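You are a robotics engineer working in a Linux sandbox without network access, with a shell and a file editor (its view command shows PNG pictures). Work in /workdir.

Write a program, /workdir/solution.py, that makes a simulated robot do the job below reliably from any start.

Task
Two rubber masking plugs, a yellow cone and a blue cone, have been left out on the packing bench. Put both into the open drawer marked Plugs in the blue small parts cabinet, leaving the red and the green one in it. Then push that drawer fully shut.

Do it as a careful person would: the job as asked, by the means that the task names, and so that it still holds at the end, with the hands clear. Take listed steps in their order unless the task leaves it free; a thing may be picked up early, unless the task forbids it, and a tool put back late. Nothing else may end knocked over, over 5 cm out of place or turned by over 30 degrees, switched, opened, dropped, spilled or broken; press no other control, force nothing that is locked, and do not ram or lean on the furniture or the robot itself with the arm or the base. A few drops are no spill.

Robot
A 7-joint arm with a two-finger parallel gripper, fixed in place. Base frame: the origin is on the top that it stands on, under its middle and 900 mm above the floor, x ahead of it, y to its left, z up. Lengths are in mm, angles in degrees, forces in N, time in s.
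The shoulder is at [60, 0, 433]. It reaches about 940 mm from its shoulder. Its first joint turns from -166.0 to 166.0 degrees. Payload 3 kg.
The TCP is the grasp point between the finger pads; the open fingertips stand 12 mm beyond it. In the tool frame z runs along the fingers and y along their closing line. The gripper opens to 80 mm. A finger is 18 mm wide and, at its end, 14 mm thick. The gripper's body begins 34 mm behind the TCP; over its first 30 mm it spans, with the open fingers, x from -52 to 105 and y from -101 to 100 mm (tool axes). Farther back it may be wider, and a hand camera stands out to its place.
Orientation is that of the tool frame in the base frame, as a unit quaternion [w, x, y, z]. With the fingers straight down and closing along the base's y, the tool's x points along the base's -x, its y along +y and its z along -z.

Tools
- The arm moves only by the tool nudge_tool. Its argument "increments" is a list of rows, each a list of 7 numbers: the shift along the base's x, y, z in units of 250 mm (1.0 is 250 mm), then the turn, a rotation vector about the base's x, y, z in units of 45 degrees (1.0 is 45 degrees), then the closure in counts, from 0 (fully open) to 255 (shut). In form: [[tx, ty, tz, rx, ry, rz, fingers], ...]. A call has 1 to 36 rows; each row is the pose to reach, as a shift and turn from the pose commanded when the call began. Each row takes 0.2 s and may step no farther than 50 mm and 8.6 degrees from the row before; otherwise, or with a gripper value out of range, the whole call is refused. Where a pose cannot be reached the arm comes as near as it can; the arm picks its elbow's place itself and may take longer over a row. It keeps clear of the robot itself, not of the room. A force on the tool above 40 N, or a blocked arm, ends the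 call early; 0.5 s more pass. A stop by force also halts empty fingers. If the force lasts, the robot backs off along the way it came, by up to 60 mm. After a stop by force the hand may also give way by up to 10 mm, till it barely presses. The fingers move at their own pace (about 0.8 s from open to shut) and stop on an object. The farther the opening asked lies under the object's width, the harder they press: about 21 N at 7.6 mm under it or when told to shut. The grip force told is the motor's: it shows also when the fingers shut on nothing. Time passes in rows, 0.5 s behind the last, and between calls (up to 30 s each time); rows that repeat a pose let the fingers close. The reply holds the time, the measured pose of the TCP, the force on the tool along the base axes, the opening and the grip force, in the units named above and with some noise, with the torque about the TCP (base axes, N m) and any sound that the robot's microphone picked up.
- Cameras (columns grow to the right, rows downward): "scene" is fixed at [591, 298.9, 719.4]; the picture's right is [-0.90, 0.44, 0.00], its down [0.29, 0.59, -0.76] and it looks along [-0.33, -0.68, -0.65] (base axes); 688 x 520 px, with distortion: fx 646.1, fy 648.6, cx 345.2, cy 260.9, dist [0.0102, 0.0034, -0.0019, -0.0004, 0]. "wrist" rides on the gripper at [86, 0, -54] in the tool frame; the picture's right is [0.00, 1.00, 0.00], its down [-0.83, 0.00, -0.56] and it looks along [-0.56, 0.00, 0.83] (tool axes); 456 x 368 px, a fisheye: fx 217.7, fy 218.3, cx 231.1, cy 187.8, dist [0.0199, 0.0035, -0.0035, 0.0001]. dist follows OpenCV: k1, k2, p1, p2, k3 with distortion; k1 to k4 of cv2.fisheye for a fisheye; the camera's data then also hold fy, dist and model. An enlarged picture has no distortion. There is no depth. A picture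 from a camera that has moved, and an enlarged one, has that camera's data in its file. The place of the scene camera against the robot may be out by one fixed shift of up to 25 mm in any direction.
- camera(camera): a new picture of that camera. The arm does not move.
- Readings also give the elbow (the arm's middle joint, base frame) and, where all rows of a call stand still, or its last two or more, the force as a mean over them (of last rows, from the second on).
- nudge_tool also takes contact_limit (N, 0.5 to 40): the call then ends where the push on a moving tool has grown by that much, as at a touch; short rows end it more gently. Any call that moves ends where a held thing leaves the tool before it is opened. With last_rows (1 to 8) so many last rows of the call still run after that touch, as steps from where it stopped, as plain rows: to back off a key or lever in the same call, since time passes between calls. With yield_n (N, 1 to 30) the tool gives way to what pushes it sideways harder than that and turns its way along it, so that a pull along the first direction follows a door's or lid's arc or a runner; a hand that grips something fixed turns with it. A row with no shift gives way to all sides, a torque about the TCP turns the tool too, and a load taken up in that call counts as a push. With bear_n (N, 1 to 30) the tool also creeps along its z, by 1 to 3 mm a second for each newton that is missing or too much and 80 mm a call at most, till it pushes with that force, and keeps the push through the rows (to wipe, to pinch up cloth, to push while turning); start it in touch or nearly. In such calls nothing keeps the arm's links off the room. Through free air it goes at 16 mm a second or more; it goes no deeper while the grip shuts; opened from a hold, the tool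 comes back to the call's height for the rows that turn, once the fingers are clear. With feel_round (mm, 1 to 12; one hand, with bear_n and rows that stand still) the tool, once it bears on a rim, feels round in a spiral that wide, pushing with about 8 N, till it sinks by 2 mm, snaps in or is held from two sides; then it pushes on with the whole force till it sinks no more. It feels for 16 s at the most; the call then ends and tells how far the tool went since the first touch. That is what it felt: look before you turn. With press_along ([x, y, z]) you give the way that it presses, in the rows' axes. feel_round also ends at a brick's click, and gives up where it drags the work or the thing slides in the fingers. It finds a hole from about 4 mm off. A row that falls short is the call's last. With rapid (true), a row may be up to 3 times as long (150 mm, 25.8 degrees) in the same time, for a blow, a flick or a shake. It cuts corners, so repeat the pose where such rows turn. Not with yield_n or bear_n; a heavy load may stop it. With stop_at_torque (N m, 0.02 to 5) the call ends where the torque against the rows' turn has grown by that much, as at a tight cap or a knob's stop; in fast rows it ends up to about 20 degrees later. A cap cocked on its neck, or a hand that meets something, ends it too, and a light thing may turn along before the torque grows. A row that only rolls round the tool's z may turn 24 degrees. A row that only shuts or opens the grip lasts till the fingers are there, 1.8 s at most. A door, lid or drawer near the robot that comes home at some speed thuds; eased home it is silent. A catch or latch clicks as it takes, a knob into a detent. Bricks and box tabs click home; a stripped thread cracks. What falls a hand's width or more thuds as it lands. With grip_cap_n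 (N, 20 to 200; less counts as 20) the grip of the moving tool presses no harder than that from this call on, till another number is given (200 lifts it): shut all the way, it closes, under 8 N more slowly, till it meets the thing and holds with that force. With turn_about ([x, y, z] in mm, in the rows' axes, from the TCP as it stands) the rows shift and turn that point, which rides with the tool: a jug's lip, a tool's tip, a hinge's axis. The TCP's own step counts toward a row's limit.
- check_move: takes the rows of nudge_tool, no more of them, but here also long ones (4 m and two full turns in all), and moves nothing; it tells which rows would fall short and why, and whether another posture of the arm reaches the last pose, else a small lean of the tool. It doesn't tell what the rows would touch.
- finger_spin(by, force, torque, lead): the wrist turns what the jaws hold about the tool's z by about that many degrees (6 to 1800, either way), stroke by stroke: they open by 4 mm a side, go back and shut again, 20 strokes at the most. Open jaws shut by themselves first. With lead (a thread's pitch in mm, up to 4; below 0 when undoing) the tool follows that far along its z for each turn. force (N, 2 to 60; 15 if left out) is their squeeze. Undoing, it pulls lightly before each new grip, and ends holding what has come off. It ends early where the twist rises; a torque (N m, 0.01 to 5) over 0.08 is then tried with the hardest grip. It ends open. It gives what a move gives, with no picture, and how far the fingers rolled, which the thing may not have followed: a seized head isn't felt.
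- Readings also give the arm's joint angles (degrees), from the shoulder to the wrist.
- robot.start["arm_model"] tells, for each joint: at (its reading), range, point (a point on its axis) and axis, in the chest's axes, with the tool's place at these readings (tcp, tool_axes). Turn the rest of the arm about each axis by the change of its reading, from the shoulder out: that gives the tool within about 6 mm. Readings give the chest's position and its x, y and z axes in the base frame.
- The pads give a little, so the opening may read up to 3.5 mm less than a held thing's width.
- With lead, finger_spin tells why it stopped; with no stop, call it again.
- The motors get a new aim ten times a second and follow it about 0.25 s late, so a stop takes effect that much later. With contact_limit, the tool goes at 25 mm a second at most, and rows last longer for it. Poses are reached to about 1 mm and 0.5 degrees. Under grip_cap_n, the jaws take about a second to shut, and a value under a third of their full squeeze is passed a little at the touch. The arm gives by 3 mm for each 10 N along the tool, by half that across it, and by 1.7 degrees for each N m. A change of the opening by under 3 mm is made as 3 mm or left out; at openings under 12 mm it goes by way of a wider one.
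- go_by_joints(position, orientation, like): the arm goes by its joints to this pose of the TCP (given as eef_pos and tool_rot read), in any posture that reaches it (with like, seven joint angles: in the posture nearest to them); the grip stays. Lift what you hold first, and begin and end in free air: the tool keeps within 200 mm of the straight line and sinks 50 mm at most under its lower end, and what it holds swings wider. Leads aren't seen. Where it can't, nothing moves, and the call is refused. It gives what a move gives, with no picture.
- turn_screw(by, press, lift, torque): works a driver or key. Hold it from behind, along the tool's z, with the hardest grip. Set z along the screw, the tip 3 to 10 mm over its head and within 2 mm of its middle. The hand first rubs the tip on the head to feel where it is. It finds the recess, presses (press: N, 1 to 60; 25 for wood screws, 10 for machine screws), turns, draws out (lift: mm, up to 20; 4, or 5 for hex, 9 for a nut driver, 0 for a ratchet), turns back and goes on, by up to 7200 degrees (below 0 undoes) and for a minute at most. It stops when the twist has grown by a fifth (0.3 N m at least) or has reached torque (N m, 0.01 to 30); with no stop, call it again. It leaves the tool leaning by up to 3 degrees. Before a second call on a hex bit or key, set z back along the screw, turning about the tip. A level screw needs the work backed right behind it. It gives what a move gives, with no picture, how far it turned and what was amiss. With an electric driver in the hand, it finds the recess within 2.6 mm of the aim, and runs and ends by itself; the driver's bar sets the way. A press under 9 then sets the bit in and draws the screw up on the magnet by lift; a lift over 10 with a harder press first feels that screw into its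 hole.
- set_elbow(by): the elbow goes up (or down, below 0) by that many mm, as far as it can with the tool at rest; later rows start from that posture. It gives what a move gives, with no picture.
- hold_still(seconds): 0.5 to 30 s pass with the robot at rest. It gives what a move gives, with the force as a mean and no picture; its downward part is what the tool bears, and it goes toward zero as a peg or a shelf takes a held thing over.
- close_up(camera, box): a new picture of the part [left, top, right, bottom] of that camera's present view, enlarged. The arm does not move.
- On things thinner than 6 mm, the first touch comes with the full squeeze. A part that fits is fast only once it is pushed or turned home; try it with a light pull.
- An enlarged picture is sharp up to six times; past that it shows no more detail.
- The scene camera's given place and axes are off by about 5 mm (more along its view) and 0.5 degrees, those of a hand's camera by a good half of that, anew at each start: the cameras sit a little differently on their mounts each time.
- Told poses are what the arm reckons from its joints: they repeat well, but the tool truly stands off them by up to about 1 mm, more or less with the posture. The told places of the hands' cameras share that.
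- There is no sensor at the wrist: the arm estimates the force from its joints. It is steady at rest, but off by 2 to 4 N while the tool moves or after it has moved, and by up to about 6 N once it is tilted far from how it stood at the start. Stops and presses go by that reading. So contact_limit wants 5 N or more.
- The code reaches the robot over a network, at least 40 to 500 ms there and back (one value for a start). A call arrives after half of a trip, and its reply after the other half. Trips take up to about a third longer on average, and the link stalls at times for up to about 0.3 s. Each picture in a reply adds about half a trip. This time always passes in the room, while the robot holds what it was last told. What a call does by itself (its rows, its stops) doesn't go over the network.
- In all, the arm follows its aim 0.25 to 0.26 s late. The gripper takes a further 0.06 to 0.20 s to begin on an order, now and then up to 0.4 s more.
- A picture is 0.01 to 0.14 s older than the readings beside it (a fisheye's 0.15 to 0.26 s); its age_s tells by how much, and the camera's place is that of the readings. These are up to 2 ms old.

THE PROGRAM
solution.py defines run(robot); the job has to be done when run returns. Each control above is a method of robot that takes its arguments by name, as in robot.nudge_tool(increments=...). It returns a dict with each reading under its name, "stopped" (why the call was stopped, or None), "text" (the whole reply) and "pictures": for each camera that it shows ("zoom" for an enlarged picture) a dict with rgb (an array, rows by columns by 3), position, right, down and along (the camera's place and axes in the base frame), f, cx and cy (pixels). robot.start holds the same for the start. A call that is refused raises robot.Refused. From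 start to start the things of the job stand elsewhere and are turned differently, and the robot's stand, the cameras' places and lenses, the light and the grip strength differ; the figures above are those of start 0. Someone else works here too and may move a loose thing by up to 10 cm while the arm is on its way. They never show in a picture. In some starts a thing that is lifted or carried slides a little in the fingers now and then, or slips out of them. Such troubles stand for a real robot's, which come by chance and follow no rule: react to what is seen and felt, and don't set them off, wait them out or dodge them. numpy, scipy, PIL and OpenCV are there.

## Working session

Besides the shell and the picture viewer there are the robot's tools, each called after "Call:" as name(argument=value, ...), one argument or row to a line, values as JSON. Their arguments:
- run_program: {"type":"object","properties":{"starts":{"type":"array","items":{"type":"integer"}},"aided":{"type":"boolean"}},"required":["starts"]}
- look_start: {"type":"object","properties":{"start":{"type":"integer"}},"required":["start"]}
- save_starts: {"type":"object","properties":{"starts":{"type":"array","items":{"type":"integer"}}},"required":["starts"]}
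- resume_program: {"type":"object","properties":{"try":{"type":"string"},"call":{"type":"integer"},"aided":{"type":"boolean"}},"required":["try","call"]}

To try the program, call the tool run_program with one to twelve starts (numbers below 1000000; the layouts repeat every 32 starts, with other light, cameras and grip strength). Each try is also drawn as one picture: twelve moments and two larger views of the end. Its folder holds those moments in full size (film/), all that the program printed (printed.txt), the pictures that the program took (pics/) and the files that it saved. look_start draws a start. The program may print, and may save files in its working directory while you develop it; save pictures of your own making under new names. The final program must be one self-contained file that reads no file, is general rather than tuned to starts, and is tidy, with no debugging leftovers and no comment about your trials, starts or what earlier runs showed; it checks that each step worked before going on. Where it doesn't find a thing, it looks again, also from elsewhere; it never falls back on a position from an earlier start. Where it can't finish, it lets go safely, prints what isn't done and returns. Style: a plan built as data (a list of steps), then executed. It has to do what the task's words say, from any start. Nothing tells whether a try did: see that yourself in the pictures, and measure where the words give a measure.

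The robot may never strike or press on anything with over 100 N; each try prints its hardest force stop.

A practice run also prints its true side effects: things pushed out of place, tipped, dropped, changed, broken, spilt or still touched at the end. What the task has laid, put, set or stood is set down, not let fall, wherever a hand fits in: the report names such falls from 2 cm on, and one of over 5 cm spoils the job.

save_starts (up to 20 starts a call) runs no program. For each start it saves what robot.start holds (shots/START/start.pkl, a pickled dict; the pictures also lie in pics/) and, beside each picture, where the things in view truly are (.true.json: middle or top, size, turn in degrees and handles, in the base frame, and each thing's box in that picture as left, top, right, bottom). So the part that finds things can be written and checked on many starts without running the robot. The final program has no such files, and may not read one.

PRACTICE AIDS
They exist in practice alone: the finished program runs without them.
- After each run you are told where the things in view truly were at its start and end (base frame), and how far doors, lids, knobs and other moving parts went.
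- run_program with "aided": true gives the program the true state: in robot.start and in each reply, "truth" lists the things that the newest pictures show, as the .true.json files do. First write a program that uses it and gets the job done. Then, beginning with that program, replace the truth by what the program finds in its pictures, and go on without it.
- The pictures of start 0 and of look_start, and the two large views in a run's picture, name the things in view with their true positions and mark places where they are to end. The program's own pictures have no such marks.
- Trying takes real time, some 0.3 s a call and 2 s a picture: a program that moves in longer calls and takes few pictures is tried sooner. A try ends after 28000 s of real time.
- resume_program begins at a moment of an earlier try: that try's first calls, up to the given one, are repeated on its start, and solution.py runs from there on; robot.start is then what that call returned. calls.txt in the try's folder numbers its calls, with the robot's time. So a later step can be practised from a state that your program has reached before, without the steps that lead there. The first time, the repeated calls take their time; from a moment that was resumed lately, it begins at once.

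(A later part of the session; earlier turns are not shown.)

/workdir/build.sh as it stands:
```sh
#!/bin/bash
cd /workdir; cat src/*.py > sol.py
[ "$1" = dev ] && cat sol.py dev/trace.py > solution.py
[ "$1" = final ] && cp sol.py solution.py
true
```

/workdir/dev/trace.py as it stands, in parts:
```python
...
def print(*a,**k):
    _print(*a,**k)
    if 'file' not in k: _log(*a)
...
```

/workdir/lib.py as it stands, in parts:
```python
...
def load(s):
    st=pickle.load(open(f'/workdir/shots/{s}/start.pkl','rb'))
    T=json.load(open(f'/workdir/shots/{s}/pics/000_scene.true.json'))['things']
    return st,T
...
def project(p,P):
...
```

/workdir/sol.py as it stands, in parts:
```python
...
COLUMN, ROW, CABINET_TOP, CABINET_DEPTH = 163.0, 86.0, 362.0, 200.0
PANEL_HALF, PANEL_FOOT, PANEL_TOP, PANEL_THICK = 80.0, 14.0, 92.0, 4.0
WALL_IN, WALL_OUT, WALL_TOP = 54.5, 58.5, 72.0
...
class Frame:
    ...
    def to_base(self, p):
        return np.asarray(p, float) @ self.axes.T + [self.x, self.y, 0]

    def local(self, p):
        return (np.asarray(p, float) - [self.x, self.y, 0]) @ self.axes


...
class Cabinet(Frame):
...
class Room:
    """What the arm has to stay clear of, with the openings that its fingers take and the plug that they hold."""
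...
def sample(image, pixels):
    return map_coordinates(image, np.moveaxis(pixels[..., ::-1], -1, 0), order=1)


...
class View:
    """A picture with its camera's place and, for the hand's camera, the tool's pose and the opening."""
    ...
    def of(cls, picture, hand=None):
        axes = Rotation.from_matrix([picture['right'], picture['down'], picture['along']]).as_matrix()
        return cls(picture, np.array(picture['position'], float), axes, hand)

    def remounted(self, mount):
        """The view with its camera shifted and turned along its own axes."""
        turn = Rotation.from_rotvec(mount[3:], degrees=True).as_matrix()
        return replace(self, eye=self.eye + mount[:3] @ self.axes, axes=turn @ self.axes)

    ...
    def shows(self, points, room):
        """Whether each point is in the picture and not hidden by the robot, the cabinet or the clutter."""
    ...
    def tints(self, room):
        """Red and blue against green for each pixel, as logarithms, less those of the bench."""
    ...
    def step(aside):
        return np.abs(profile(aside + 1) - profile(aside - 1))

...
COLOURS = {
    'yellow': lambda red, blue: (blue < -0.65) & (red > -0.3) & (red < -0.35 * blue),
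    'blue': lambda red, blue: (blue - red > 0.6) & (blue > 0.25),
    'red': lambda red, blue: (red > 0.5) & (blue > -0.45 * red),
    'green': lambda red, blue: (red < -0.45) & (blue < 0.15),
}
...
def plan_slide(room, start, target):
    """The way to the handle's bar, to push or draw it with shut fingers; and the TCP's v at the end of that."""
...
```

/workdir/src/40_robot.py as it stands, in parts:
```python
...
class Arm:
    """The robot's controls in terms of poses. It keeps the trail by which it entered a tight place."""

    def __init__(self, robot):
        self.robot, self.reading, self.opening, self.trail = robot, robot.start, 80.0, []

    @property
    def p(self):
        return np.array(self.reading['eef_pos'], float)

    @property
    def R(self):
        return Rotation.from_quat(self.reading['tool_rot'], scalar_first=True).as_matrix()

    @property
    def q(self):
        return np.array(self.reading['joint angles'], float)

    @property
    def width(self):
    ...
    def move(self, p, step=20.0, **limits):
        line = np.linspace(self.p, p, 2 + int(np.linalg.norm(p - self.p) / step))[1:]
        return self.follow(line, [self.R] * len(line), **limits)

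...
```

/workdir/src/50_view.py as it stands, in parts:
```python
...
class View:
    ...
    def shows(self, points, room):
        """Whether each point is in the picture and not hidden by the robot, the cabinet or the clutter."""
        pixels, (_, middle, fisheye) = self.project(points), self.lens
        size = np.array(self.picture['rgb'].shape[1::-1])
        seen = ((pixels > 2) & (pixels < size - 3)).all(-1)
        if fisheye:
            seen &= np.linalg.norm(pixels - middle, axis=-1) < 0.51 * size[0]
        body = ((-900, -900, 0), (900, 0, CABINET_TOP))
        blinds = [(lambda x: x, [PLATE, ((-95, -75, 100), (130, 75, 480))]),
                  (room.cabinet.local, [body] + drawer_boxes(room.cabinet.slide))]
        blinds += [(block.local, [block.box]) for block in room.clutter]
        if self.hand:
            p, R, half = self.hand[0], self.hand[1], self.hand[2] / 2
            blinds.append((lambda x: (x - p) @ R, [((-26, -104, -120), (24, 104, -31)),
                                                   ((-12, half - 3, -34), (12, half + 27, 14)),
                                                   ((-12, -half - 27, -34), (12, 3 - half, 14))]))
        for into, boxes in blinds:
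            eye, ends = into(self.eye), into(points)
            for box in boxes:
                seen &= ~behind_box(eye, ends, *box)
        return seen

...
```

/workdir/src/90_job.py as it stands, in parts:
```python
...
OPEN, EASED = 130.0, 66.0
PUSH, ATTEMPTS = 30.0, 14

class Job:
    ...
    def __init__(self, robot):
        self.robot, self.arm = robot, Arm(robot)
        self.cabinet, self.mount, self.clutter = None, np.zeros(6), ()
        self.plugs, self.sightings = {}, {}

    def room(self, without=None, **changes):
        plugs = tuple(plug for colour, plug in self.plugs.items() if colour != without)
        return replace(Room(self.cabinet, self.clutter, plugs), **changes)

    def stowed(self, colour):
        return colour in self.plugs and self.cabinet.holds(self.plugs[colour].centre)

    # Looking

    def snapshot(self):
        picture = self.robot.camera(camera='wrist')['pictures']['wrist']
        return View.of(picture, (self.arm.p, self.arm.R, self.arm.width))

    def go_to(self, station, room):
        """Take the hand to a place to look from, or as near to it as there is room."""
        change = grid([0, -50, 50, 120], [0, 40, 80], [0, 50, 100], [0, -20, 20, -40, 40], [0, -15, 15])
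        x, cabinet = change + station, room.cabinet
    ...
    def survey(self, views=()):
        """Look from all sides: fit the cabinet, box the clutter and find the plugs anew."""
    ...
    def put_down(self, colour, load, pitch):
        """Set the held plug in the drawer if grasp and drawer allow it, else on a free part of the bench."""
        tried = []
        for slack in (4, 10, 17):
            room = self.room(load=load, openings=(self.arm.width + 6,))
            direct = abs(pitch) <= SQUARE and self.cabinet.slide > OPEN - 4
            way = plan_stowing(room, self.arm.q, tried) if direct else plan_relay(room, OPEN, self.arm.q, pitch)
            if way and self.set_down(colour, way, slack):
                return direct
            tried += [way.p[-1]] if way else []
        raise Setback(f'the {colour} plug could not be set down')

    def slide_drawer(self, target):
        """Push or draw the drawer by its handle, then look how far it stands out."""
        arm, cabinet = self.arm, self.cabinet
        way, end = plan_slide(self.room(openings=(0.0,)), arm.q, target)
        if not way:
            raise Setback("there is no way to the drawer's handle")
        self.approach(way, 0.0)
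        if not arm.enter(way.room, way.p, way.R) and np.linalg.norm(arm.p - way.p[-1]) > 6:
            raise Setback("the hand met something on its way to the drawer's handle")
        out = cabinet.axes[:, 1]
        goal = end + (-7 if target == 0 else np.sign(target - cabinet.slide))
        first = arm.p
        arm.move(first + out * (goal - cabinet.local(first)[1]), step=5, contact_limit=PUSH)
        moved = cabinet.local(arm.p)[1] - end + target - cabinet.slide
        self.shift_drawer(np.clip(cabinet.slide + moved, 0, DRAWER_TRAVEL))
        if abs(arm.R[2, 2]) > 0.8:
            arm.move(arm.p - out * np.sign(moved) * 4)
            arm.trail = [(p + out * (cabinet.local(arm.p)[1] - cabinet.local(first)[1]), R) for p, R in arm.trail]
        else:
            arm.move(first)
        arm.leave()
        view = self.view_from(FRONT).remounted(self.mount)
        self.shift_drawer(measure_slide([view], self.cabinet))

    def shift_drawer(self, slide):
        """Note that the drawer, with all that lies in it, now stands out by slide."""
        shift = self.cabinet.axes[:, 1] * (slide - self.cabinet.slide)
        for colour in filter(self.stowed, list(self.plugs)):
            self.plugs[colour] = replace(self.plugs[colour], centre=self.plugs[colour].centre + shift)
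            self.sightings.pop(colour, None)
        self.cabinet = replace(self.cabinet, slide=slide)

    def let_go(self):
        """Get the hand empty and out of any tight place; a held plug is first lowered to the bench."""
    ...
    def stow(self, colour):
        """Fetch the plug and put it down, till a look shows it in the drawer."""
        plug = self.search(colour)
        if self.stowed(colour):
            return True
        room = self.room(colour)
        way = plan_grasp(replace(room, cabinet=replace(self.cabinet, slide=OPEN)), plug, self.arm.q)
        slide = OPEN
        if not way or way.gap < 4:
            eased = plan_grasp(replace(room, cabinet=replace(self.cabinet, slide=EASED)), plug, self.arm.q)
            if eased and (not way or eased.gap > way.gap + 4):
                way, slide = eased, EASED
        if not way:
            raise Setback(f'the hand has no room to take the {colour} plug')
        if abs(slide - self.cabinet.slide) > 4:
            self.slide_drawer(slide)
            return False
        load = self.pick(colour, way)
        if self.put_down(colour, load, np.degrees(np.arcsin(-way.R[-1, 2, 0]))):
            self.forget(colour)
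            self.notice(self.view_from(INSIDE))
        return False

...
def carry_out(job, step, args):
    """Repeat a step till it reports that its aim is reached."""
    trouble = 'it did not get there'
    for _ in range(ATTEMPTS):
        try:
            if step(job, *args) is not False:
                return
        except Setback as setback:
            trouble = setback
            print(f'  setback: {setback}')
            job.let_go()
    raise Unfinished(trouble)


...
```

```bash
cd /workdir; cat dev/trace.py; cat t_all.py; cat lib.py; cat mont.py; ls runs; ls runs/012 runs/012/*
```

```text
import pickle as _pk, time as _time, traceback as _tb
np.set_printoptions(precision=1,suppress=True,linewidth=200)
_LOG=open('log.txt','w');_SHOTS=[];_J=[]
def _log(*a): print(*a,file=_LOG,flush=True)
def _desc(w):
    if not w: return 'NONE'
    cab=w.room.cabinet;e=Rotation.from_matrix(cab.axes.T@w.R[-1]@np.diag([1,-1,-1])).as_euler('ZYX',degrees=True)
    return f'gap {w.gap:.1f} m {w.merit:.0f} {cab.local(w.p[-1])} ypr {e.round()} o {w.room.openings[0]:.0f} n {len(w.route)}/{len(w.p)} q {w.route[-1].round()}'
def _wrap(name):
    f=globals()[name]
    def g(*a,**k):
        t=_time.time();r=f(*a,**k);_log(name,_desc(r[0] if isinstance(r,tuple) else r),'%.0fs'%(_time.time()-t));return r
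    globals()[name]=g
for _n in ('plan_grasp','plan_stowing','plan_relay','plan_slide'): _wrap(_n)
def _wrap2(name,fmt):
    f=globals()[name]
    def g(*a,**k):
        r=f(*a,**k);_log(name,fmt(r));return r
    globals()[name]=g
_wrap2('spot_cabinet',lambda r:(np.array([r[0].x,r[0].y,r[0].yaw,r[0].slide]),round(r[1])))
_wrap2('fit_cabinet',lambda r:(np.array([r[0].x,r[0].y,r[0].yaw,r[0].slide]),r[1],round(r[2],2)))
_wrap2('measure_slide',lambda r:r)
_wrap2('find_clutter',lambda r:[np.array([b.x,b.y,b.yaw,b.length,b.width,b.top]).round().astype(int).tolist() for b in r])
_snap,_notice,_init,_run=Job.snapshot,Job.notice,Job.__init__,run
def _s(self):
    v=_snap(self);_SHOTS.append(dict(pic=v.picture,hand=v.hand,t=self.arm.reading['t']));return v
def _n2(self,view):
    _notice(self,view)
    _log('  see',' '.join(f'{c[0]}{self.cabinet.local(p.centre)}{"" if p.axis[2]>.7 else p.axis}x{len(self.sightings.get(c,[]))}' for c,p in self.plugs.items()))
def _i(self,robot): _init(self,robot);_J.append(self)
Job.snapshot,Job.notice,Job.__init__=_s,_n2,_i
class _Spy:
    def __init__(s,r): s.r=r;s.start=r.start;s.Refused=r.Refused;s.n=0
    def __getattr__(s,n):
        f=getattr(s.r,n)
        def g(**k):
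            s.n+=1
            try: r=f(**k)
            except s.r.Refused as e: _log(s.n,n,'REFUSED',e);raise
            if 'eef_pos' in r:
                j=_J[0];p=np.array(r['eef_pos']);p=j.cabinet.local(p) if j.cabinet else p
                snd=r['text'][r['text'].lower().find('sound'):][:60] if 'sound' in r['text'].lower() else ''
                if n=='nudge_tool' or r['stopped']: _log(f' {s.n}',n[:5],p,'w',r['grip_width'],'F',r['force'],np.round(r['joint angles']).astype(int),(r['stopped'] or '')[:90],snd)
            return r
        return g
_print=print
def print(*a,**k):
    _print(*a,**k)
    if 'file' not in k: _log(*a)
def run(robot):
    t=_time.time()
    try: _run(_Spy(robot))
    finally:
        j=_J[0];_pk.dump(dict(shots=_SHOTS,cab=j.cabinet and (j.cabinet.x,j.cabinet.y,j.cabinet.yaw),mount=j.mount),open('shots.pkl','wb'));_log('real %.0fs'%(_time.time()-t))
from lib import *
import sol as S,time,sys
from dataclasses import replace
np.set_printoptions(precision=0)
def world(s,grow=0):
    cab=truth_cab(load(s)[1],S);T=[]
    for k in (s,s+32):
        T+=load(k)[1]+json.load(open(f'shots/{k}/pics/000_wrist.true.json'))['things']
    cl=[S.Block(*cab.to_base([22,306,0])[:2],cab.yaw+45,95,60,45),S.Block(*cab.to_base([297,263,0])[:2],cab.yaw,240,180,100)]
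    b=[t for t in T if t['name']=='sample box']
    if b: cl.append(S.Block(*b[0]['centre'][:2],b[0]['yaw'],77+grow,112+grow,45))
    pl=[S.Plug(np.array(t['centre']),S.UP) for t in load(s)[1] if t['name']=='masking cone' and t['centre'][2]<20]
    return cab,tuple(cl),pl
def desc(w,cab):
    if w is None: return 'NONE'
    R=w.R[-1];e=Rot.from_matrix(cab.axes.T@R@np.diag([1,-1,-1])).as_euler('ZYX',degrees=True)
    return f'gap {w.gap:.1f} m {w.merit:.0f} {cab.local(w.p[-1])} ypr {e} o {w.room.openings[0]:.0f} n {len(w.route)}/{len(w.p)}'
if __name__=='__main__':
  for s in map(int,sys.argv[1:]):
    cab,cl,pl=world(s)
    red=S.Plug(cab.to_base([3,69.5,34]),S.UP)
    q=S.postures(cab.to_base([[0,210,230]]),S.tool_axes([cab.yaw+180.]),(0,))[0][0]
    inside=[red]
    for k in (1,0):
        t0=time.time()
        room=S.Room(cab,cl,tuple(inside+pl[:k]))
        w=S.plan_grasp(room,pl[k],q);print(s,'yb'[k],desc(w,cab),'%.0fs'%(time.time()-t0),end=' ')
        if not w: print();continue
        load_=S.held_plug(pl[k],w.p[-1],w.R[-1]);q=w.route[-1];pitch=np.degrees(np.arcsin(-w.R[-1][2,0]))
        room=replace(room,load=load_,openings=(23.,))
        if abs(pitch)>S.SQUARE:
            w=S.plan_relay(room,130,q,pitch);print('\n    relay',desc(w,cab),end=' ')
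            if not w: print();continue
            q=w.route[-1];room=replace(room,load=S.Plug(np.array([0,0,8.]),-S.UP))
        w=S.plan_stowing(room,q,[]);print('| stow',f'{w.gap:.1f} {cab.local(w.p[-1])} {len(w.route)}/{len(w.p)}' if w else None,'%.0fs'%(time.time()-t0))
        if w: inside.append(S.Plug(w.p[-1]*[1,1,0]+34*S.UP,S.UP));q=w.route[-1]
    t0=time.time()
    w,v=S.plan_slide(S.Room(cab,cl,(),(0.,)),q,0);print('    shut',desc(w,cab),v and round(v),'%.0fs'%(time.time()-t0))
import pickle,json,numpy as np,cv2
from scipy.spatial.transform import Rotation as Rot
np.set_printoptions(precision=2,suppress=True,linewidth=200)
def load(s):
    st=pickle.load(open(f'/workdir/shots/{s}/start.pkl','rb'))
    T=json.load(open(f'/workdir/shots/{s}/pics/000_scene.true.json'))['things']
    return st,T
def camR(p):
    M=np.array([p['right'],p['down'],p['along']],float)
    U,_,Vt=np.linalg.svd(M); return U@Vt
def project(p,P):
    P=np.asarray(P,float); c=(P-np.array(p['position']))@camR(p).T
    m=p.get('model'); d=p.get('dist'); fy=p.get('fy',p['f'])
    if m=='fisheye':
        r=np.hypot(c[...,0],c[...,1])+1e-9; th=np.arctan2(r,c[...,2])
        td=th*(1+d[0]*th**2+d[1]*th**4+d[2]*th**6+d[3]*th**8)
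        x=c[...,0]/r*td;y=c[...,1]/r*td
    else:
        x=c[...,0]/c[...,2];y=c[...,1]/c[...,2]
        if d is not None:
            r2=x*x+y*y;k=1+d[0]*r2+d[1]*r2**2+d[4]*r2**3
            x,y=x*k+2*d[2]*x*y+d[3]*(r2+2*x*x),y*k+d[2]*(r2+2*y*y)+2*d[3]*x*y
    return np.stack([p['f']*x+p['cx'],fy*y+p['cy']],-1)
def ray(p,uv):
    uv=np.asarray(uv,float); fy=p.get('fy',p['f']); d=p.get('dist')
    x0=(uv[...,0]-p['cx'])/p['f'];y0=(uv[...,1]-p['cy'])/fy
    if p.get('model')=='fisheye':
        td=np.hypot(x0,y0)+1e-9;th=td.copy()
        for _ in range(8): th=td/(1+d[0]*th**2+d[1]*th**4+d[2]*th**6+d[3]*th**8)
        c=np.stack([x0/td*np.sin(th),y0/td*np.sin(th),np.cos(th)],-1)
    else:
        x,y=x0,y0
        if d is not None:
            for _ in range(6):
                r2=x*x+y*y;k=1+d[0]*r2+d[1]*r2**2+d[4]*r2**3
                x,y=(x0-2*d[2]*x*y-d[3]*(r2+2*x*x))/k,(y0-d[2]*(r2+2*y*y)-2*d[3]*x*y)/k
        c=np.stack([x,y,np.ones_like(x)],-1);c/=np.linalg.norm(c,axis=-1,keepdims=True)
    return c@camR(p)
def onz(p,uv,z):
    r=ray(p,uv);o=np.array(p['position']);return o+r*((z-o[2])/r[...,2:3])
def frame(T):
    d=[t for t in T if t['name']=='plugs parts drawer'][0]
    a=np.array(d['axis'],float);a/=np.linalg.norm(a)
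    R=np.array([[a[1],-a[0],0],a,[0,0,1]]).T
    o=np.array(d['centre'],float);o[2]=0
    return o,R
def tri(obs):
    A=np.zeros((3,3));b=np.zeros(3)
    for p,uv in obs:
        r=ray(p,uv);M=np.eye(3)-np.outer(r,r);A+=M;b+=M@np.array(p['position'])
    X=np.linalg.solve(A,b);return X,[float(np.linalg.norm(project(p,X)-uv).round(1)) for p,uv in obs]
def boxedges(lo,hi):
    c=[[(lo,hi)[i>>k&1][k] for k in range(3)] for i in range(8)]
    return [(c[i],c[i^(1<<k)]) for i in range(8) for k in range(3) if not i>>k&1]
def draw(p,edges,o,F,sc=3,col=(0,255,0),im=None,gamma=0.7):
    if im is None:
        im=cv2.resize((255*(p['rgb']/255.)**gamma).astype(np.uint8),None,fx=sc,fy=sc,interpolation=cv2.INTER_CUBIC)
    for a,b in edges:
        P=np.linspace(a,b,20)@F.T+o
        uv=(project(p,P)+.5)*sc-.5
        cv2.polylines(im,[np.round(uv*16).astype(np.int32)],False,col,1,cv2.LINE_AA,4)
    return im
def truth_cab(T,S):
    o,F=frame(T); p=o-62.5*F[:,1]
    return S.Cabinet(p[0],p[1],np.degrees(np.arctan2(F[1,0],F[0,0])),130.)
import pickle,sys,numpy as np,cv2
def mont(ims,cols,name):
    h=max(i.shape[0] for i in ims); w=max(i.shape[1] for i in ims)
    rows=(len(ims)+cols-1)//cols
    M=np.zeros((rows*h,cols*w,3),np.uint8)
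    for k,i in enumerate(ims):
        M[k//cols*h:k//cols*h+i.shape[0],k%cols*w:k%cols*w+i.shape[1]]=i
    cv2.imwrite(name,M[:,:,::-1])
if __name__=='__main__':
    cam=sys.argv[1]; ims=[]
    for s in sys.argv[3:]:
        st=pickle.load(open(f'shots/{s}/start.pkl','rb'))
        im=st['pictures'][cam]['rgb'].copy()
        cv2.putText(im,s,(5,25),0,0.9,(255,0,255),2)
        ims.append(im)
    mont(ims,3 if len(ims)>4 else 2,sys.argv[2])
004_start19
005_start5
006_start5
007_start5
008_start18
009_start0
009_start3
012_start0
012_start5ls: cannot access 'runs/012': No such file or directory
ls: cannot access 'runs/012/*': No such file or directory
```

View /workdir/start0/pics/000_scene.png

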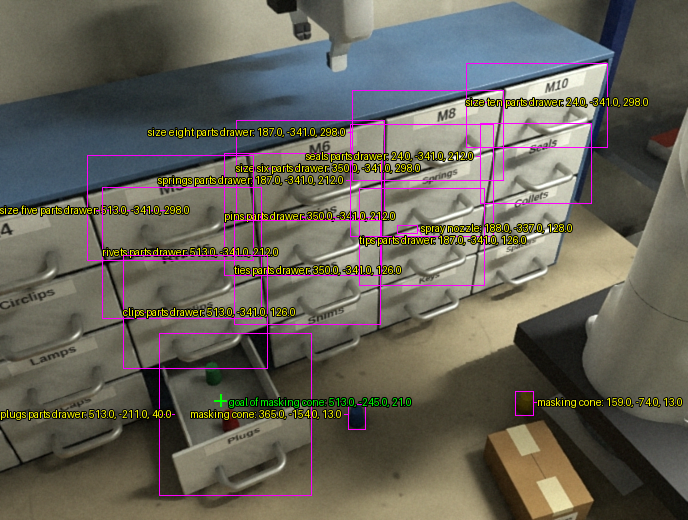

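```bash
cd /workdir; cut -c1-190 runs/012_start0/log.txt | head -90; cat t_col.py
```

```text
 1 nudge [ 305.7 -367.4  480.5] w 80.0 F [-1.5, -1.6, -0.6] [-53 -20  -3 133  -1  68 -55]  
spot_cabinet (array([ 505.6, -268.4,  359.5,  130. ]), 190)
spot_cabinet (array([ 515.7, -272. ,    0. ,  130. ]), 165)
fit_cabinet (array([ 514.3, -273.5,    0.2,  130.6]), array([-2.9,  1.3, -4.8,  0.1, -0. , -0.1]), np.float64(0.7))
measure_slide 130.5
find_clutter [[221, 18, 78, 113, 91, 44], [535, 33, 41, 57, 93, 35], [818, -12, 0, 270, 192, 89]]
  see y[-354.2  199.    13. ]x1 b[-148.2  118.9   13. ]x1 r[ 2.4 69.  34. ]x1
  see y[-353.6  199.8   13. ]x2 b[-148.7  119.5   13. ]x2 r[ 2.5 68.9 34. ]x2
  see y[-353.2  199.7   13. ]x3 b[-147.9  119.7   13. ]x3 r[ 2.5 68.9 34. ]x2
  see y[-353.2  199.8   13. ]x4 b[-148.3  120.    13. ]x4 r[ 2.6 69.2 34. ]x3
  see y[-353.1  200.    13. ]x4 b[-148.4  120.3   13. ]x4 r[ 2.7 69.2 34. ]x4
done: find the cabinet and the plugs
plan_grasp gap 12.2 m 11 [-148.4  120.3   21. ] ypr [-53.  -0.   0.] o 38 n 1/7 q [ -24.   21.    0.  163.    1.   -4. -153.] 0s
 14 nudge [-148.1  135.4  102.1] w 38.2 F [-1.8, -0.3, 2.2] [ -25   21    1  163    2   -4 -154]  
  see y[-353.1  200.    13. ]x4 b[-148.5  121.    13. ]x4 r[ 2.7 69.2 34. ]x4
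 16 nudge [-148.4  130.7   60.9] w 38.2 F [-4.1, -1.5, 2.3] [ -26   31    1  159    1   -9 -154]  
  see y[-353.1  200.    13. ]x4 b[-148.4  121.4   13. ]x4 r[ 2.7 69.2 34. ]x4
 18 nudge [-148.8  120.4   21.2] w 38.2 F [-3.6, -1.8, 0.5] [ -26   40   -1  154    0  -14 -154]  
 19 nudge [-148.9  120.3   21.2] w 17.3 F [-3.7, -1.8, 0.3] [ -26   40   -1  154    0  -14 -154]  
 20 nudge [-148.4  136.   101.5] w 17.3 F [-1.9, -2.1, -0.4] [ -24   21    0  163   -1   -5 -151]  
plan_stowing gap 4.2 m 6 [-16.3  98.   42.2] ypr [90.  0. -0.] o 23 n 2/12 q [ 29.  30. -41. 139.  49.  26.  35.] 0s
 23 nudge [-16.1  98.4  75.2] w 16.6 F [-2.3, -1.8, 0.5] [ 15  40 -28 132  59  20  26]  
 24 nudge [-16.8  97.6  45. ] w 16.6 F [-3.5, -0.8, 2.2] [ 11  44 -23 129  63  18  22] stopped in row 4: the force on the tool changed by as much as was asked; the commanded pos 
 25 nudge [-16.8  97.6  44.9] w 22.7 F [-3.1, -0.9, 1.5] [ 11  44 -23 129  63  18  22]  
 26 nudge [-16.  117.  147.2] w 22.7 F [-1.1, -1.5, -0.3] [ 26  28 -38 140  46  24  37]  
 29 nudge [  0.4 160.1 169.9] w 79.7 F [-3.3, -1.9, 0.4] [-14  18   0 141 -49  25 -58]  
  see y[-353.4  199.8   13. ]x4 r[ 2.9 69.2 34. ]x4 b[-16.6  98.9  34. ]x1
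done: put the blue plug into the drawer
plan_grasp gap 9.7 m -0 [-348.8  196.4   23.2] ypr [170. -37. -18.] o 38 n 2/9 q [-72.  22.  33. 166. -22.  38.   2.] 2s
 33 nudge [-305.2  203.   106.8] w 38.2 F [-0.7, -2.5, -1.4] [-69  21  31 166 -20  38   1]  
  see y[-354.2  201.4   13. ]x4 r[ 2.9 69.2 34. ]x4 b[-16.6  98.9  34. ]x1
 35 nudge [-327.6  192.    63.2] w 38.2 F [-1.7, -1.2, 0.1] [-62  31  17 163 -32  31   5]  
  see y[-353.9  201.7   13. ]x4 r[ 2.9 69.2 34. ]x4 b[-16.6  98.9  34. ]x1
 37 nudge [-348.8  196.3   23.2] w 38.2 F [-1.7, -0.8, 1.7] [-61  41   8 160 -38  23   5]  
 38 nudge [-348.8  196.3   23.4] w 16.8 F [-1.7, -0.9, 3.3] [-61  41   8 160 -38  24   5]  
 39 nudge [-305.   202.5  106.7] w 16.8 F [-1.1, -0.4, -1.7] [-68  21  30 166 -20  38   0]  
plan_relay gap 32.2 m 13 [-193.7  208.3   24. ] ypr [165. -37.  -0.] o 23 n 1/7 q [-33.  22.  16. 151. -10.  44.   8.] 1s
 41 nudge [-193.8  208.1   23.9] w 16.8 F [-1.5, -2.6, 0.7] [-29  39  10 144 -15  35  10]  
 42 nudge [-193.8  208.1   24. ] w 22.7 F [-1.5, -2.7, 0.7] [-29  39  10 144 -15  35  10]  
 43 nudge [-193.8  208.3  108.4] w 22.7 F [-2.2, -2.3, 0.2] [-31  22  14 152  -9  44   7]  
plan_grasp gap 11.6 m 11 [-199.   209.6   21.1] ypr [158. -15.  -0.] o 38 n 1/7 q [-36.  17.  15. 165. -18.  13.  19.] 0s
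 45 nudge [-194.1  209.8  103.8] w 37.8 F [-1.3, -0.1, -1.4] [-34  17  14 166 -16  13  18]  
  see r[ 2.9 69.2 34. ]x4 b[-16.6  98.9  34. ]x1 y[-199.5  209.4   13. ]x1
 47 nudge [-193.9  209.6   61. ] w 37.8 F [-1.8, 0.3, -0.2] [-26  28   5 162 -21   6  21]  
  see r[ 2.9 69.2 34. ]x4 b[-16.6  98.9  34. ]x1 y[-199.5  209.5   13. ]x2
 49 nudge [-198.9  209.5   21.6] w 37.8 F [-2.4, -1.0, 1.8] [-22  37   0 158 -21   0  22]  
 50 nudge [-198.9  209.5   21.6] w 17.3 F [-2.5, -1.0, 1.8] [-22  37   0 158 -21   0  22]  
 51 nudge [-193.9  209.5  103.6] w 17.3 F [-3.2, -1.2, -0.3] [-35  17  14 166 -16  13  17]  
plan_stowing gap 4.5 m 9 [16.3 98.  44.9] ypr [90.  0. -0.] o 23 n 2/11 q [-18.  25.   0. 137.  -0.  19.  72.] 0s
 54 nudge [16.3 98.5 68.8] w 16.2 F [-1.8, -2.7, 1.6] [-20  37   0 131   0  12  70]  
 55 nudge [16.2 97.3 49.1] w 16.2 F [-1.0, -1.1, 2.6] [-20  40   0 130   0  10  69] stopped in row 3: the force on the tool changed by as much as was asked; the commanded pos 
 56 nudge [ 16.3 118.3 142. ] w 16.2 F [-4.5, -2.8, -0.3] [-18  25   0 137   1  19  70]  
plan_stowing gap 3.1 m 15 [ 16.9 104.   44.9] ypr [90.  0. -0.] o 22 n 1/11 q [-18.  25.   0. 137.  -0.  19.  72.] 0s
 58 nudge [ 17.3 104.   60.2] w 16.2 F [-3.5, -2.3, -1.2] [-20  38   0 131   0  10  70]  
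 59 nudge [ 16.8 103.7  48.5] w 16.3 F [-1.9, -1.9, -1.6] [-20  40   0 130   0  10  70] stopped in row 3: the force on the tool changed by as much as was asked; the commanded pos 
 60 nudge [ 16.  104.1  48.5] w 22.2 F [-1.9, -2.1, -2.5] [-20  40   0 130   0  10  70]  
 61 nudge [ 17.4 117.7 141.9] w 22.2 F [-0.7, -1.3, -0.8] [-18  25  -1 137   1  19  71]  
 65 nudge [ -0.1 160.2 170.3] w 80.0 F [-1.7, -0.8, -0.6] [-15  18   1 141 -50  25 -57]  
  see r[ 2.9 69.3 34. ]x4 b[-21.9  99.2  34. ]x2 y[ 18.1 103.7  34. ]x1
done: put the yellow plug into the drawer
plan_slide NONE 1s
  setback: there is no way to the drawer's handle
plan_slide NONE 1s
  setback: there is no way to the drawer's handle
plan_slide NONE 1s
  setback: there is no way to the drawer's handle
plan_slide NONE 1s
  setback: there is no way to the drawer's handle
plan_slide NONE 1s
  setback: there is no way to the drawer's handle
plan_slide NONE 1s
  setback: there is no way to the drawer's handle
plan_slide NONE 1s
  setback: there is no way to the drawer's handle
plan_slide NONE 1s
  setback: there is no way to the drawer's handle
plan_slide NONE 1s
  setback: there is no way to the drawer's handle
plan_slide NONE 1s
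  setback: there is no way to the drawer's handle
plan_slide NONE 1s
  setback: there is no way to the drawer's handle
plan_slide NONE 1s
  setback: there is no way to the drawer's handle
plan_slide NONE 1s
  setback: there is no way to the drawer's handle
plan_slide NONE 1s
  setback: there is no way to the drawer's handle
not done (there is no way to the drawer's handle): push the drawer shut
real 204s
from lib import *
import sol as S,os
from mont import mont
D={}
crops=[]
for s in sorted(int(x) for x in os.listdir('shots')):
    st,T=load(s);T0=load(s%32)[1];cab=truth_cab(T0,S)
    p,R=S.tool_pose(np.array(st['joint angles']))
    pl=[t for t in T0 if t['name']=='masking cone' and t['centre'][2]<20]
    for cam in ('wrist','scene'):
        v=S.View.of(st['pictures'][cam],(p[0],R[0],80) if cam=='wrist' else None)
        L=np.log(cv2.GaussianBlur(v.picture['rgb'].astype(np.float32),(0,0),1)+2)
        def col(P):
            P=np.array(P,float).reshape(-1,3);ok=v.shows(P,cab)
            uv=v.project(P[ok]);return np.array([S.sample(L[...,k],uv) for k in range(3)]).T
        w=col(cab.to_base(S.grid(np.arange(-400,300,20),[1],np.arange(20,340,20))))
        if len(w)<30: continue
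        wb=np.median(w-w[:,1:2],0)
        D.setdefault('white',[]).append(np.r_[wb[[0,2]],np.median(w[:,1])][None])
        def add(n,c):
            if len(c): c=c-wb;D.setdefault(n,[]).append(np.c_[c[:,0]-c[:,1],c[:,2]-c[:,1],c[:,1]])
        if cam=='wrist':
            for n,t in zip('yb',pl): add(n,col(t['centre']))
            add('red',col(cab.to_base([3,69.5,34])))
            add('top',col(cab.to_base(S.grid([-300,0,200],[-100],[362]))))
            add('bench',col(cab.to_base(S.grid([-250,-100,100],[50,170],[0]))))
            for t in json.load(open(f'shots/{s}/pics/000_wrist.true.json'))['things']:
                if t['name'] in('sample box','packing paper wad','shipping carton'): add(t['name'],col(t['centre']))
        else:
            Ts=[t for t in T if t['name']=='masking cone' and t['centre'][2]<20]
            if len(Ts)==2:
              for n,t in zip('yb',Ts):
                b=t['box'];c=[(b[0]+b[2])//2,(b[1]+b[3])//2]
                add(n+'_s',L[c[1],c[0]][None])
                if n=='y' and min(c)>20 and c[0]<660 and c[1]<495: crops.append(cv2.resize(v.picture['rgb'][c[1]-20:c[1]+20,c[0]-20:c[0]+20],None,fx=3,fy=3))
for k,v in D.items():
    v=np.vstack(v);print(k,len(v),'r-g',np.percentile(v[:,0],[2,10,50,90,98]),'b-g',np.percentile(v[:,1],[2,10,50,90,98]),'G',np.exp(np.percentile(v[:,2],[2,10,50,90])))
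mont(crops,14,'v/a.png')
```

```bash
cd /workdir; grep -n " w 1[0-9]" runs/012_start5/log.txt | cut -c1-100; python - <<'E'
import pickle,numpy as np,sol as S
from lib import *
for s in (0,5):
    d=pickle.load(open(f'runs/012_start{s}/shots.pkl','rb'));cab=S.Cabinet(*d['cab'],130.);room=S.Room(cab)
    for k,sh in enumerate(d['shots']):
        v=S.View.of(sh['pic'],sh['hand']).remounted(d['mount']);P=cab.to_base([[-1,-11.5,36]])
        if v.shows(P,room)[0]:
            r,b=v.tints(room);uv=v.project(P);x,y=uv[0].round().astype(int)
            print(s,k,uv,S.sample(r,uv),S.sample(b,uv),v.picture['rgb'][y,x],S.COLOURS['green'](r,b)[y-12:y+12,x-12:x+12].sum())
E
```

```text
19: 19 nudge [-47.4 239.1  21.1] w 16.6 F [0.0, -0.5, -1.1] [  46   41    0  141   -2   -3 -139]  
20: 20 nudge [-51.  242.9 104.2] w 16.6 F [0.2, -1.2, 0.2] [  46   25    0  149   -1    6 -141]  
22: 23 nudge [-17.1  98.4  74.3] w 16.6 F [-0.5, -0.4, 0.6] [ 64  40 -26 132  58  20  32]  
23: 24 nudge [-16.5  97.7  42.2] w 16.6 F [-0.8, -0.5, 0.1] [ 61  45 -23 129  64  18  27]  
35: 38 nudge [-184.7  150.8   20.3] w 17.0 F [0.4, -1.3, 0.4] [ 43  38 -10 154  -9   2 -17]  
36: 39 nudge [-177.   163.8  101.9] w 17.0 F [-0.7, -1.4, -0.8] [ 48  19 -13 161 -10  14 -15]  
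38: 42 nudge [16.4 98.1 76.1] w 17.0 F [-0.3, -0.9, 0.7] [ 46  37 -12 130  29  14  53]  
39: 43 nudge [16.3 98.5 43.5] w 17.0 F [0.1, -0.4, -0.3] [ 44  43 -10 127  30  12  52]  
```

```bash
cd /workdir; python - <<'E'
import re
def sub(f,a,b):
    s=open(f).read();assert s.count(a)==1,(f,a,s.count(a));open(f,'w').write(s.replace(a,b))
sub('src/50_view.py',"""        body = ((-900, -900, 0), (900, 0, CABINET_TOP))
""","""        body = [((-900, -900, PANEL_TOP), (900, 0, CABINET_TOP)), ((-900, -900, 0), (-WALL_OUT, 0, CABINET_TOP)),
                ((WALL_OUT, -900, 0), (900, 0, CABINET_TOP))]
""")
sub('src/50_view.py',"[body] + drawer_boxes","body + drawer_boxes")
sub('src/90_job.py',"""    def room(self, without=None, **changes):
        plugs = tuple(plug for colour, plug in self.plugs.items() if colour != without)
""","""    def room(self, without=(), **changes):
        plugs = tuple(plug for colour, plug in self.plugs.items() if colour not in without)
""")
sub('src/90_job.py',"room = self.room(colour)","room = self.room([colour])")
sub('src/90_job.py',"for slack in (4, 10, 17):","for slack in (8, 12, 17):")
sub('src/90_job.py',"plan_slide(self.room(openings=(0.0,)), arm.q, target)","plan_slide(self.room(self.contents(), openings=(0.0,)), arm.q, target)")
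sub('src/90_job.py',"""    # Looking
""","""    def contents(self):
        return [colour for colour in self.plugs if self.stowed(colour)]

    # Looking
""")
sub('src/90_job.py',"for colour in filter(self.stowed, list(self.plugs)):","for colour in self.contents():")
sub('src/90_job.py',"""        goal = end + (-7 if target == 0 else np.sign(target - cabinet.slide))
        first = arm.p
        arm.move(first + out * (goal - cabinet.local(first)[1]), step=5, contact_limit=PUSH)
""","""        first = arm.p
        goal = first + out * (end - cabinet.local(first)[1])
        if target:
            arm.move(goal + out * np.sign(target - cabinet.slide), step=5, contact_limit=PUSH)
        else:
            arm.move(goal + 6 * out, step=5, contact_limit=PUSH)
            arm.move(goal - 12 * out, step=1.5, contact_limit=float(np.clip(PUSH - arm.force @ out, 8, PUSH)))
""")
sub('src/40_robot.py',"""    @property
    def width(self):""","""    @property
    def force(self):
        return np.array(self.reading['force'], float)

    @property
    def width(self):""")
sub('src/90_job.py',"""            job.let_go()
    raise""","""            job.let_go()
            job.stale = True
    raise""")
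sub('src/90_job.py',"""        try:
            if step(job""","""        try:
            if job.stale and job.cabinet:
                job.survey()
            if step(job""")
sub('src/90_job.py',"self.plugs, self.sightings = {}, {}\n\n    def room","self.plugs, self.sightings, self.stale = {}, {}, False\n\n    def room")
sub('src/90_job.py',"self.plugs, self.sightings = {}, {}\n        for view","self.plugs, self.sightings, self.stale = {}, {}, False\n        for view")
sub('src/90_job.py',"PUSH, ATTEMPTS = 30.0, 14","PUSH, ATTEMPTS = 30.0, 10")
E
./build.sh dev
```

```text
(no output)
```

Call:
run_program(
  starts=[1,2,4,7],
)

```text
start 1: the program ran to its end; ended at 274 s after 137 calls; force stops 0; side effects: none; picture: runs/013_start1/film.png
truly, at the start (base frame, mm): masking cone middle [9.0, -251.0, 13.0], turned 127.0 degrees; parts plugs top [154.0, -501.0, 21.0], turned 135.0 degrees; masking cone middle [98.0, -334.0, 13.0], turned -42.0 degrees; plugs parts drawer middle [178.0, -477.0, 40.0], slid to 130.0 (shut 0.0, open 152.0); size five parts drawer middle [86.0, -569.0, 298.0], slid to 0.0 (shut 0.0, open 152.0); rivets parts drawer middle [86.0, -569.0, 212.0], slid to 0.0 (shut 0.0, open 152.0); packing paper wad middle [366.0, -316.0, 21.0]; pins parts drawer middle [-29.0, -453.0, 212.0], slid to 0.0 (shut 0.0, open 152.0); masking cone middle [185.0, -474.0, 34.0], turned 135.0 degrees; size four parts drawer middle [202.0, -684.0, 298.0], slid to 0.0 (shut 0.0, open 152.0); clips parts drawer middle [86.0, -569.0, 126.0], slid to 0.0 (shut 0.0, open 152.0); circlips parts drawer middle [202.0, -684.0, 212.0], slid to 0.0 (shut 0.0, open 152.0); sample box middle [168.0, -140.0, 22.0], turned 125.0 degrees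; ties parts drawer middle [-29.0, -453.0, 126.0], slid to 0.0 (shut 0.0, open 152.0); masking cone middle [125.0, -528.0, 34.0], turned 132.0 degrees; size eight parts drawer middle [-144.0, -338.0, 298.0], slid to 0.0 (shut 0.0, open 152.0)
truly, at the end (base frame, mm): plugs parts drawer middle [86.0, -569.0, 40.0], slid to -0.0 (shut 0.0, open 152.0); packing paper wad middle [366.0, -316.0, 21.0]; rivets parts drawer middle [86.0, -569.0, 212.0], slid to 0.0 (shut 0.0, open 152.0); clips parts drawer middle [86.0, -569.0, 126.0], slid to 0.0 (shut 0.0, open 152.0); size five parts drawer middle [86.0, -569.0, 298.0], slid to 0.0 (shut 0.0, open 152.0); sample box middle [168.0, -140.0, 22.0], turned 125.0 degrees; pins parts drawer middle [-29.0, -453.0, 212.0], slid to 0.0 (shut 0.0, open 152.0); ties parts drawer middle [-29.0, -453.0, 126.0], slid to 0.0 (shut 0.0, open 152.0); size six parts drawer middle [-29.0, -453.0, 298.0], slid to 0.0 (shut 0.0, open 152.0); circlips parts drawer middle [202.0, -684.0, 212.0], slid to 0.0 (shut 0.0, open 152.0); lamps parts drawer middle [202.0, -684.0, 126.0], slid to 0.0 (shut 0.0, open 152.0); shims parts drawer middle [-29.0, -453.0, 40.0], slid to -0.0 (shut 0.0, open 152.0); size four parts drawer middle [202.0, -684.0, 298.0], slid to 0.0 (shut 0.0, open 152.0); caps parts drawer middle [202.0, -684.0, 40.0], slid to 0.0 (shut 0.0, open 152.0); shipping carton middle [531.0, -544.0, 50.0], turned 135.0 degrees; masking cap middle [206.0, -682.0, 29.0], turned 136.0 degrees
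truly, parts that move: plugs parts drawer slides from 0 (shut) to 152 (open) mm: 130 at the start, -0 to 130 on the way, -0 at the end; size five parts drawer slides from 0 (shut) to 152 (open) mm: 0 at the start, 0 to 0 on the way, 0 at the end; rivets parts drawer slides from 0 (shut) to 152 (open) mm: 0 at the start, 0 to 0 on the way, 0 at the end; pins parts drawer slides from 0 (shut) to 152 (open) mm: 0 at the start, 0 to 0 on the way, 0 at the end; size four parts drawer slides from 0 (shut) to 152 (open) mm: 0 at the start, 0 to 0 on the way, 0 at the end; clips parts drawer slides from 0 (shut) to 152 (open) mm: 0 at the start, 0 to 0 on the way, 0 at the end; circlips parts drawer slides from 0 (shut) to 152 (open) mm: 0 at the start, 0 to 0 on the way, 0 at the end; ties parts drawer slides from 0 (shut) to 152 (open) mm: 0 at the start, 0 to 0 on the way, 0 at the end
done: find the cabinet and the plugs
  setback: the blue plug is not between the fingers
  setback: the blue plug is not between the fingers
  setback: a move was stopped (the held thing left the tool; the commanded pose is now the measured one)
done: put the blue plug into the drawer
done: put the yellow plug into the drawer
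done: push the drawer shut

start 2: the program ran to its end; ended at 140 s after 68 calls; force stops 0; side effects: none; picture: runs/013_start2/film.png
truly, at the start (base frame, mm): masking cone middle [220.0, -131.0, 13.0], turned 69.0 degrees; parts plugs top [413.0, -245.0, 21.0], turned 180.0 degrees; masking cone middle [316.0, -33.0, 13.0], turned -81.0 degrees; plugs parts drawer middle [413.0, -211.0, 40.0], slid to 130.0 (shut 0.0, open 152.0); packing paper wad middle [432.0, 35.0, 21.0]; shipping carton middle [710.0, -10.0, 50.0], turned 180.0 degrees; sample box middle [195.0, 20.0, 22.0], turned 170.0 degrees
truly, at the end (base frame, mm): plugs parts drawer middle [413.0, -341.0, 40.0], slid to -0.0 (shut 0.0, open 152.0); packing paper wad middle [432.0, 35.0, 21.0]; rivets parts drawer middle [413.0, -341.0, 212.0], slid to 0.0 (shut 0.0, open 152.0); sample box middle [195.0, 20.0, 22.0], turned 170.0 degrees; clips parts drawer middle [413.0, -341.0, 126.0], slid to 0.0 (shut 0.0, open 152.0); size five parts drawer middle [413.0, -341.0, 298.0], slid to 0.0 (shut 0.0, open 152.0); pins parts drawer middle [250.0, -341.0, 212.0], slid to 0.0 (shut 0.0, open 152.0); ties parts drawer middle [250.0, -341.0, 126.0], slid to 0.0 (shut 0.0, open 152.0); size six parts drawer middle [250.0, -341.0, 298.0], slid to 0.0 (shut 0.0, open 152.0); circlips parts drawer middle [576.0, -341.0, 212.0], slid to 0.0 (shut 0.0, open 152.0); lamps parts drawer middle [576.0, -341.0, 126.0], slid to 0.0 (shut 0.0, open 152.0); shims parts drawer middle [250.0, -341.0, 40.0], slid to -0.0 (shut 0.0, open 152.0); size four parts drawer middle [576.0, -341.0, 298.0], slid to 0.0 (shut 0.0, open 152.0); caps parts drawer middle [576.0, -341.0, 40.0],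 slid to 0.0 (shut 0.0, open 152.0); shipping carton middle [710.0, -10.0, 50.0], turned 180.0 degrees; springs parts drawer middle [87.0, -341.0, 212.0], slid to 0.0 (shut 0.0, open 152.0)
truly, parts that move: plugs parts drawer slides from 0 (shut) to 152 (open) mm: 130 at the start, -0 to 130 on the way, -0 at the end; size five parts drawer slides from 0 (shut) to 152 (open) mm: 0 at the start, 0 to 0 on the way, 0 at the end; size six parts drawer slides from 0 (shut) to 152 (open) mm: 0 at the start, 0 to 0 on the way, 0 at the end; rivets parts drawer slides from 0 (shut) to 152 (open) mm: 0 at the start, 0 to 0 on the way, 0 at the end; pins parts drawer slides from 0 (shut) to 152 (open) mm: 0 at the start, 0 to 0 on the way, 0 at the end; size four parts drawer slides from 0 (shut) to 152 (open) mm: 0 at the start, 0 to 0 on the way, 0 at the end; size eight parts drawer slides from 0 (shut) to 152 (open) mm: 0 at the start, 0 to 0 on the way, 0 at the end; clips parts drawer slides from 0 (shut) to 152 (open) mm: 0 at the start, 0 to 0 on the way, 0 at the end
done: find the cabinet and the plugs
done: put the blue plug into the drawer
done: put the yellow plug into the drawer
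done: push the drawer shut

start 4: the program ran to its end; ended at 155 s after 76 calls; force stops 0; side effects: none; picture: runs/013_start4/film.png
truly, at the start (base frame, mm): masking cone middle [73.0, -269.0, 13.0], turned 177.0 degrees; parts plugs top [190.0, -536.0, 21.0], turned 135.0 degrees; masking cone middle [135.0, -262.0, 13.0], turned -31.0 degrees; plugs parts drawer middle [213.0, -512.0, 40.0], slid to 130.0 (shut 0.0, open 152.0); packing paper wad middle [401.0, -352.0, 21.0]; sample box middle [214.0, -186.0, 22.0], turned 125.0 degrees
truly, at the end (base frame, mm): plugs parts drawer middle [121.0, -604.0, 40.0], slid to -0.0 (shut 0.0, open 152.0); packing paper wad middle [401.0, -352.0, 21.0]; rivets parts drawer middle [121.0, -604.0, 212.0], slid to 0.0 (shut 0.0, open 152.0); clips parts drawer middle [121.0, -604.0, 126.0], slid to 0.0 (shut 0.0, open 152.0); small hex bolt middle [126.0, -601.0, 283.0], turned 147.0 degrees; sample box middle [214.0, -186.0, 22.0], turned 125.0 degrees; size five parts drawer middle [121.0, -604.0, 298.0], slid to 0.0 (shut 0.0, open 152.0); pins parts drawer middle [6.0, -489.0, 212.0], slid to 0.0 (shut 0.0, open 152.0); ties parts drawer middle [6.0, -489.0, 126.0], slid to 0.0 (shut 0.0, open 152.0); hex bolt middle [10.0, -485.0, 283.0], turned 121.0 degrees; size six parts drawer middle [6.0, -489.0, 298.0], slid to 0.0 (shut 0.0, open 152.0); circlips parts drawer middle [237.0, -719.0, 212.0], slid to 0.0 (shut 0.0, open 152.0); lamps parts drawer middle [237.0, -719.0, 126.0], slid to 0.0 (shut 0.0, open 152.0); small hex bolt middle [243.0, -715.0, 282.0], turned 149.0 degrees; shims parts drawer middle [6.0, -489.0, 40.0], slid to 0.0 (shut 0.0, open 152.0); size four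 parts drawer middle [237.0, -719.0, 298.0], slid to 0.0 (shut 0.0, open 152.0)
truly, parts that move: plugs parts drawer slides from 0 (shut) to 152 (open) mm: 130 at the start, -0 to 130.1 on the way, -0 at the end; size five parts drawer slides from 0 (shut) to 152 (open) mm: 0 at the start, 0 to 0 on the way, 0 at the end; size six parts drawer slides from 0 (shut) to 152 (open) mm: 0 at the start, 0 to 0 on the way, 0 at the end; rivets parts drawer slides from 0 (shut) to 152 (open) mm: 0 at the start, 0 to 0 on the way, 0 at the end; pins parts drawer slides from 0 (shut) to 152 (open) mm: 0 at the start, 0 to 0 on the way, 0 at the end; size four parts drawer slides from 0 (shut) to 152 (open) mm: 0 at the start, 0 to 0 on the way, 0 at the end; size eight parts drawer slides from 0 (shut) to 152 (open) mm: 0 at the start, 0 to 0 on the way, 0 at the end; clips parts drawer slides from 0 (shut) to 152 (open) mm: 0 at the start, 0 to 0 on the way, 0 at the end
done: find the cabinet and the plugs
done: put the blue plug into the drawer
done: put the yellow plug into the drawer
done: push the drawer shut

start 7: the program ran to its end; ended at 174 s after 80 calls; force stops 0; side effects: none; picture: runs/013_start7/film.png
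truly, at the start (base frame, mm): masking cone middle [81.0, -188.0, 13.0], turned 143.0 degrees; parts plugs top [190.0, -536.0, 21.0], turned 135.0 degrees; masking cone middle [107.0, -370.0, 13.0], turned 94.0 degrees; plugs parts drawer middle [213.0, -512.0, 40.0], slid to 130.0 (shut 0.0, open 152.0); packing paper wad middle [401.0, -352.0, 21.0]; sample box middle [284.0, -256.0, 22.0], turned 125.0 degrees
truly, at the end (base frame, mm): plugs parts drawer middle [122.0, -604.0, 40.0], slid to -0.0 (shut 0.0, open 152.0); packing paper wad middle [401.0, -352.0, 21.0]; sample box middle [284.0, -256.0, 22.0], turned 125.0 degrees; rivets parts drawer middle [122.0, -604.0, 212.0], slid to 0.0 (shut 0.0, open 152.0); clips parts drawer middle [122.0, -604.0, 126.0], slid to 0.0 (shut 0.0, open 152.0); small hex bolt middle [126.0, -601.0, 283.0], turned 147.0 degrees; size five parts drawer middle [122.0, -604.0, 298.0], slid to 0.0 (shut 0.0, open 152.0); pins parts drawer middle [6.0, -489.0, 212.0], slid to 0.0 (shut 0.0, open 152.0); ties parts drawer middle [6.0, -489.0, 126.0], slid to 0.0 (shut 0.0, open 152.0); hex bolt middle [10.0, -485.0, 283.0], turned 121.0 degrees; size six parts drawer middle [6.0, -489.0, 298.0], slid to 0.0 (shut 0.0, open 152.0); circlips parts drawer middle [237.0, -719.0, 212.0], slid to 0.0 (shut 0.0, open 152.0); lamps parts drawer middle [237.0, -719.0, 126.0], slid to 0.0 (shut 0.0, open 152.0); shims parts drawer middle [6.0, -489.0, 40.0], slid to 0.0 (shut 0.0, open 152.0); size four parts drawer middle [237.0, -719.0, 298.0], slid to 0.0 (shut 0.0, open 152.0); caps parts drawer middle [237.0, -719.0, 40.0], slid to 0.0 (shut 0.0, open 152.0)
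truly, parts that move: plugs parts drawer slides from 0 (shut) to 152 (open) mm: 130 at the start, -0 to 130 on the way, -0 at the end; size five parts drawer slides from 0 (shut) to 152 (open) mm: 0 at the start, 0 to 0 on the way, 0 at the end; size six parts drawer slides from 0 (shut) to 152 (open) mm: 0 at the start, 0 to 0 on the way, 0 at the end; rivets parts drawer slides from 0 (shut) to 152 (open) mm: 0 at the start, 0 to 0 on the way, 0 at the end; pins parts drawer slides from 0 (shut) to 152 (open) mm: 0 at the start, 0 to 0 on the way, 0 at the end; size four parts drawer slides from 0 (shut) to 152 (open) mm: 0 at the start, 0 to 0 on the way, 0 at the end; circlips parts drawer slides from 0 (shut) to 152 (open) mm: 0 at the start, 0 to 0 on the way, 0 at the end; clips parts drawer slides from 0 (shut) to 152 (open) mm: 0 at the start, 0 to 0 on the way, 0 at the end
done: find the cabinet and the plugs
done: put the blue plug into the drawer
done: put the yellow plug into the drawer
done: push the drawer shut
```

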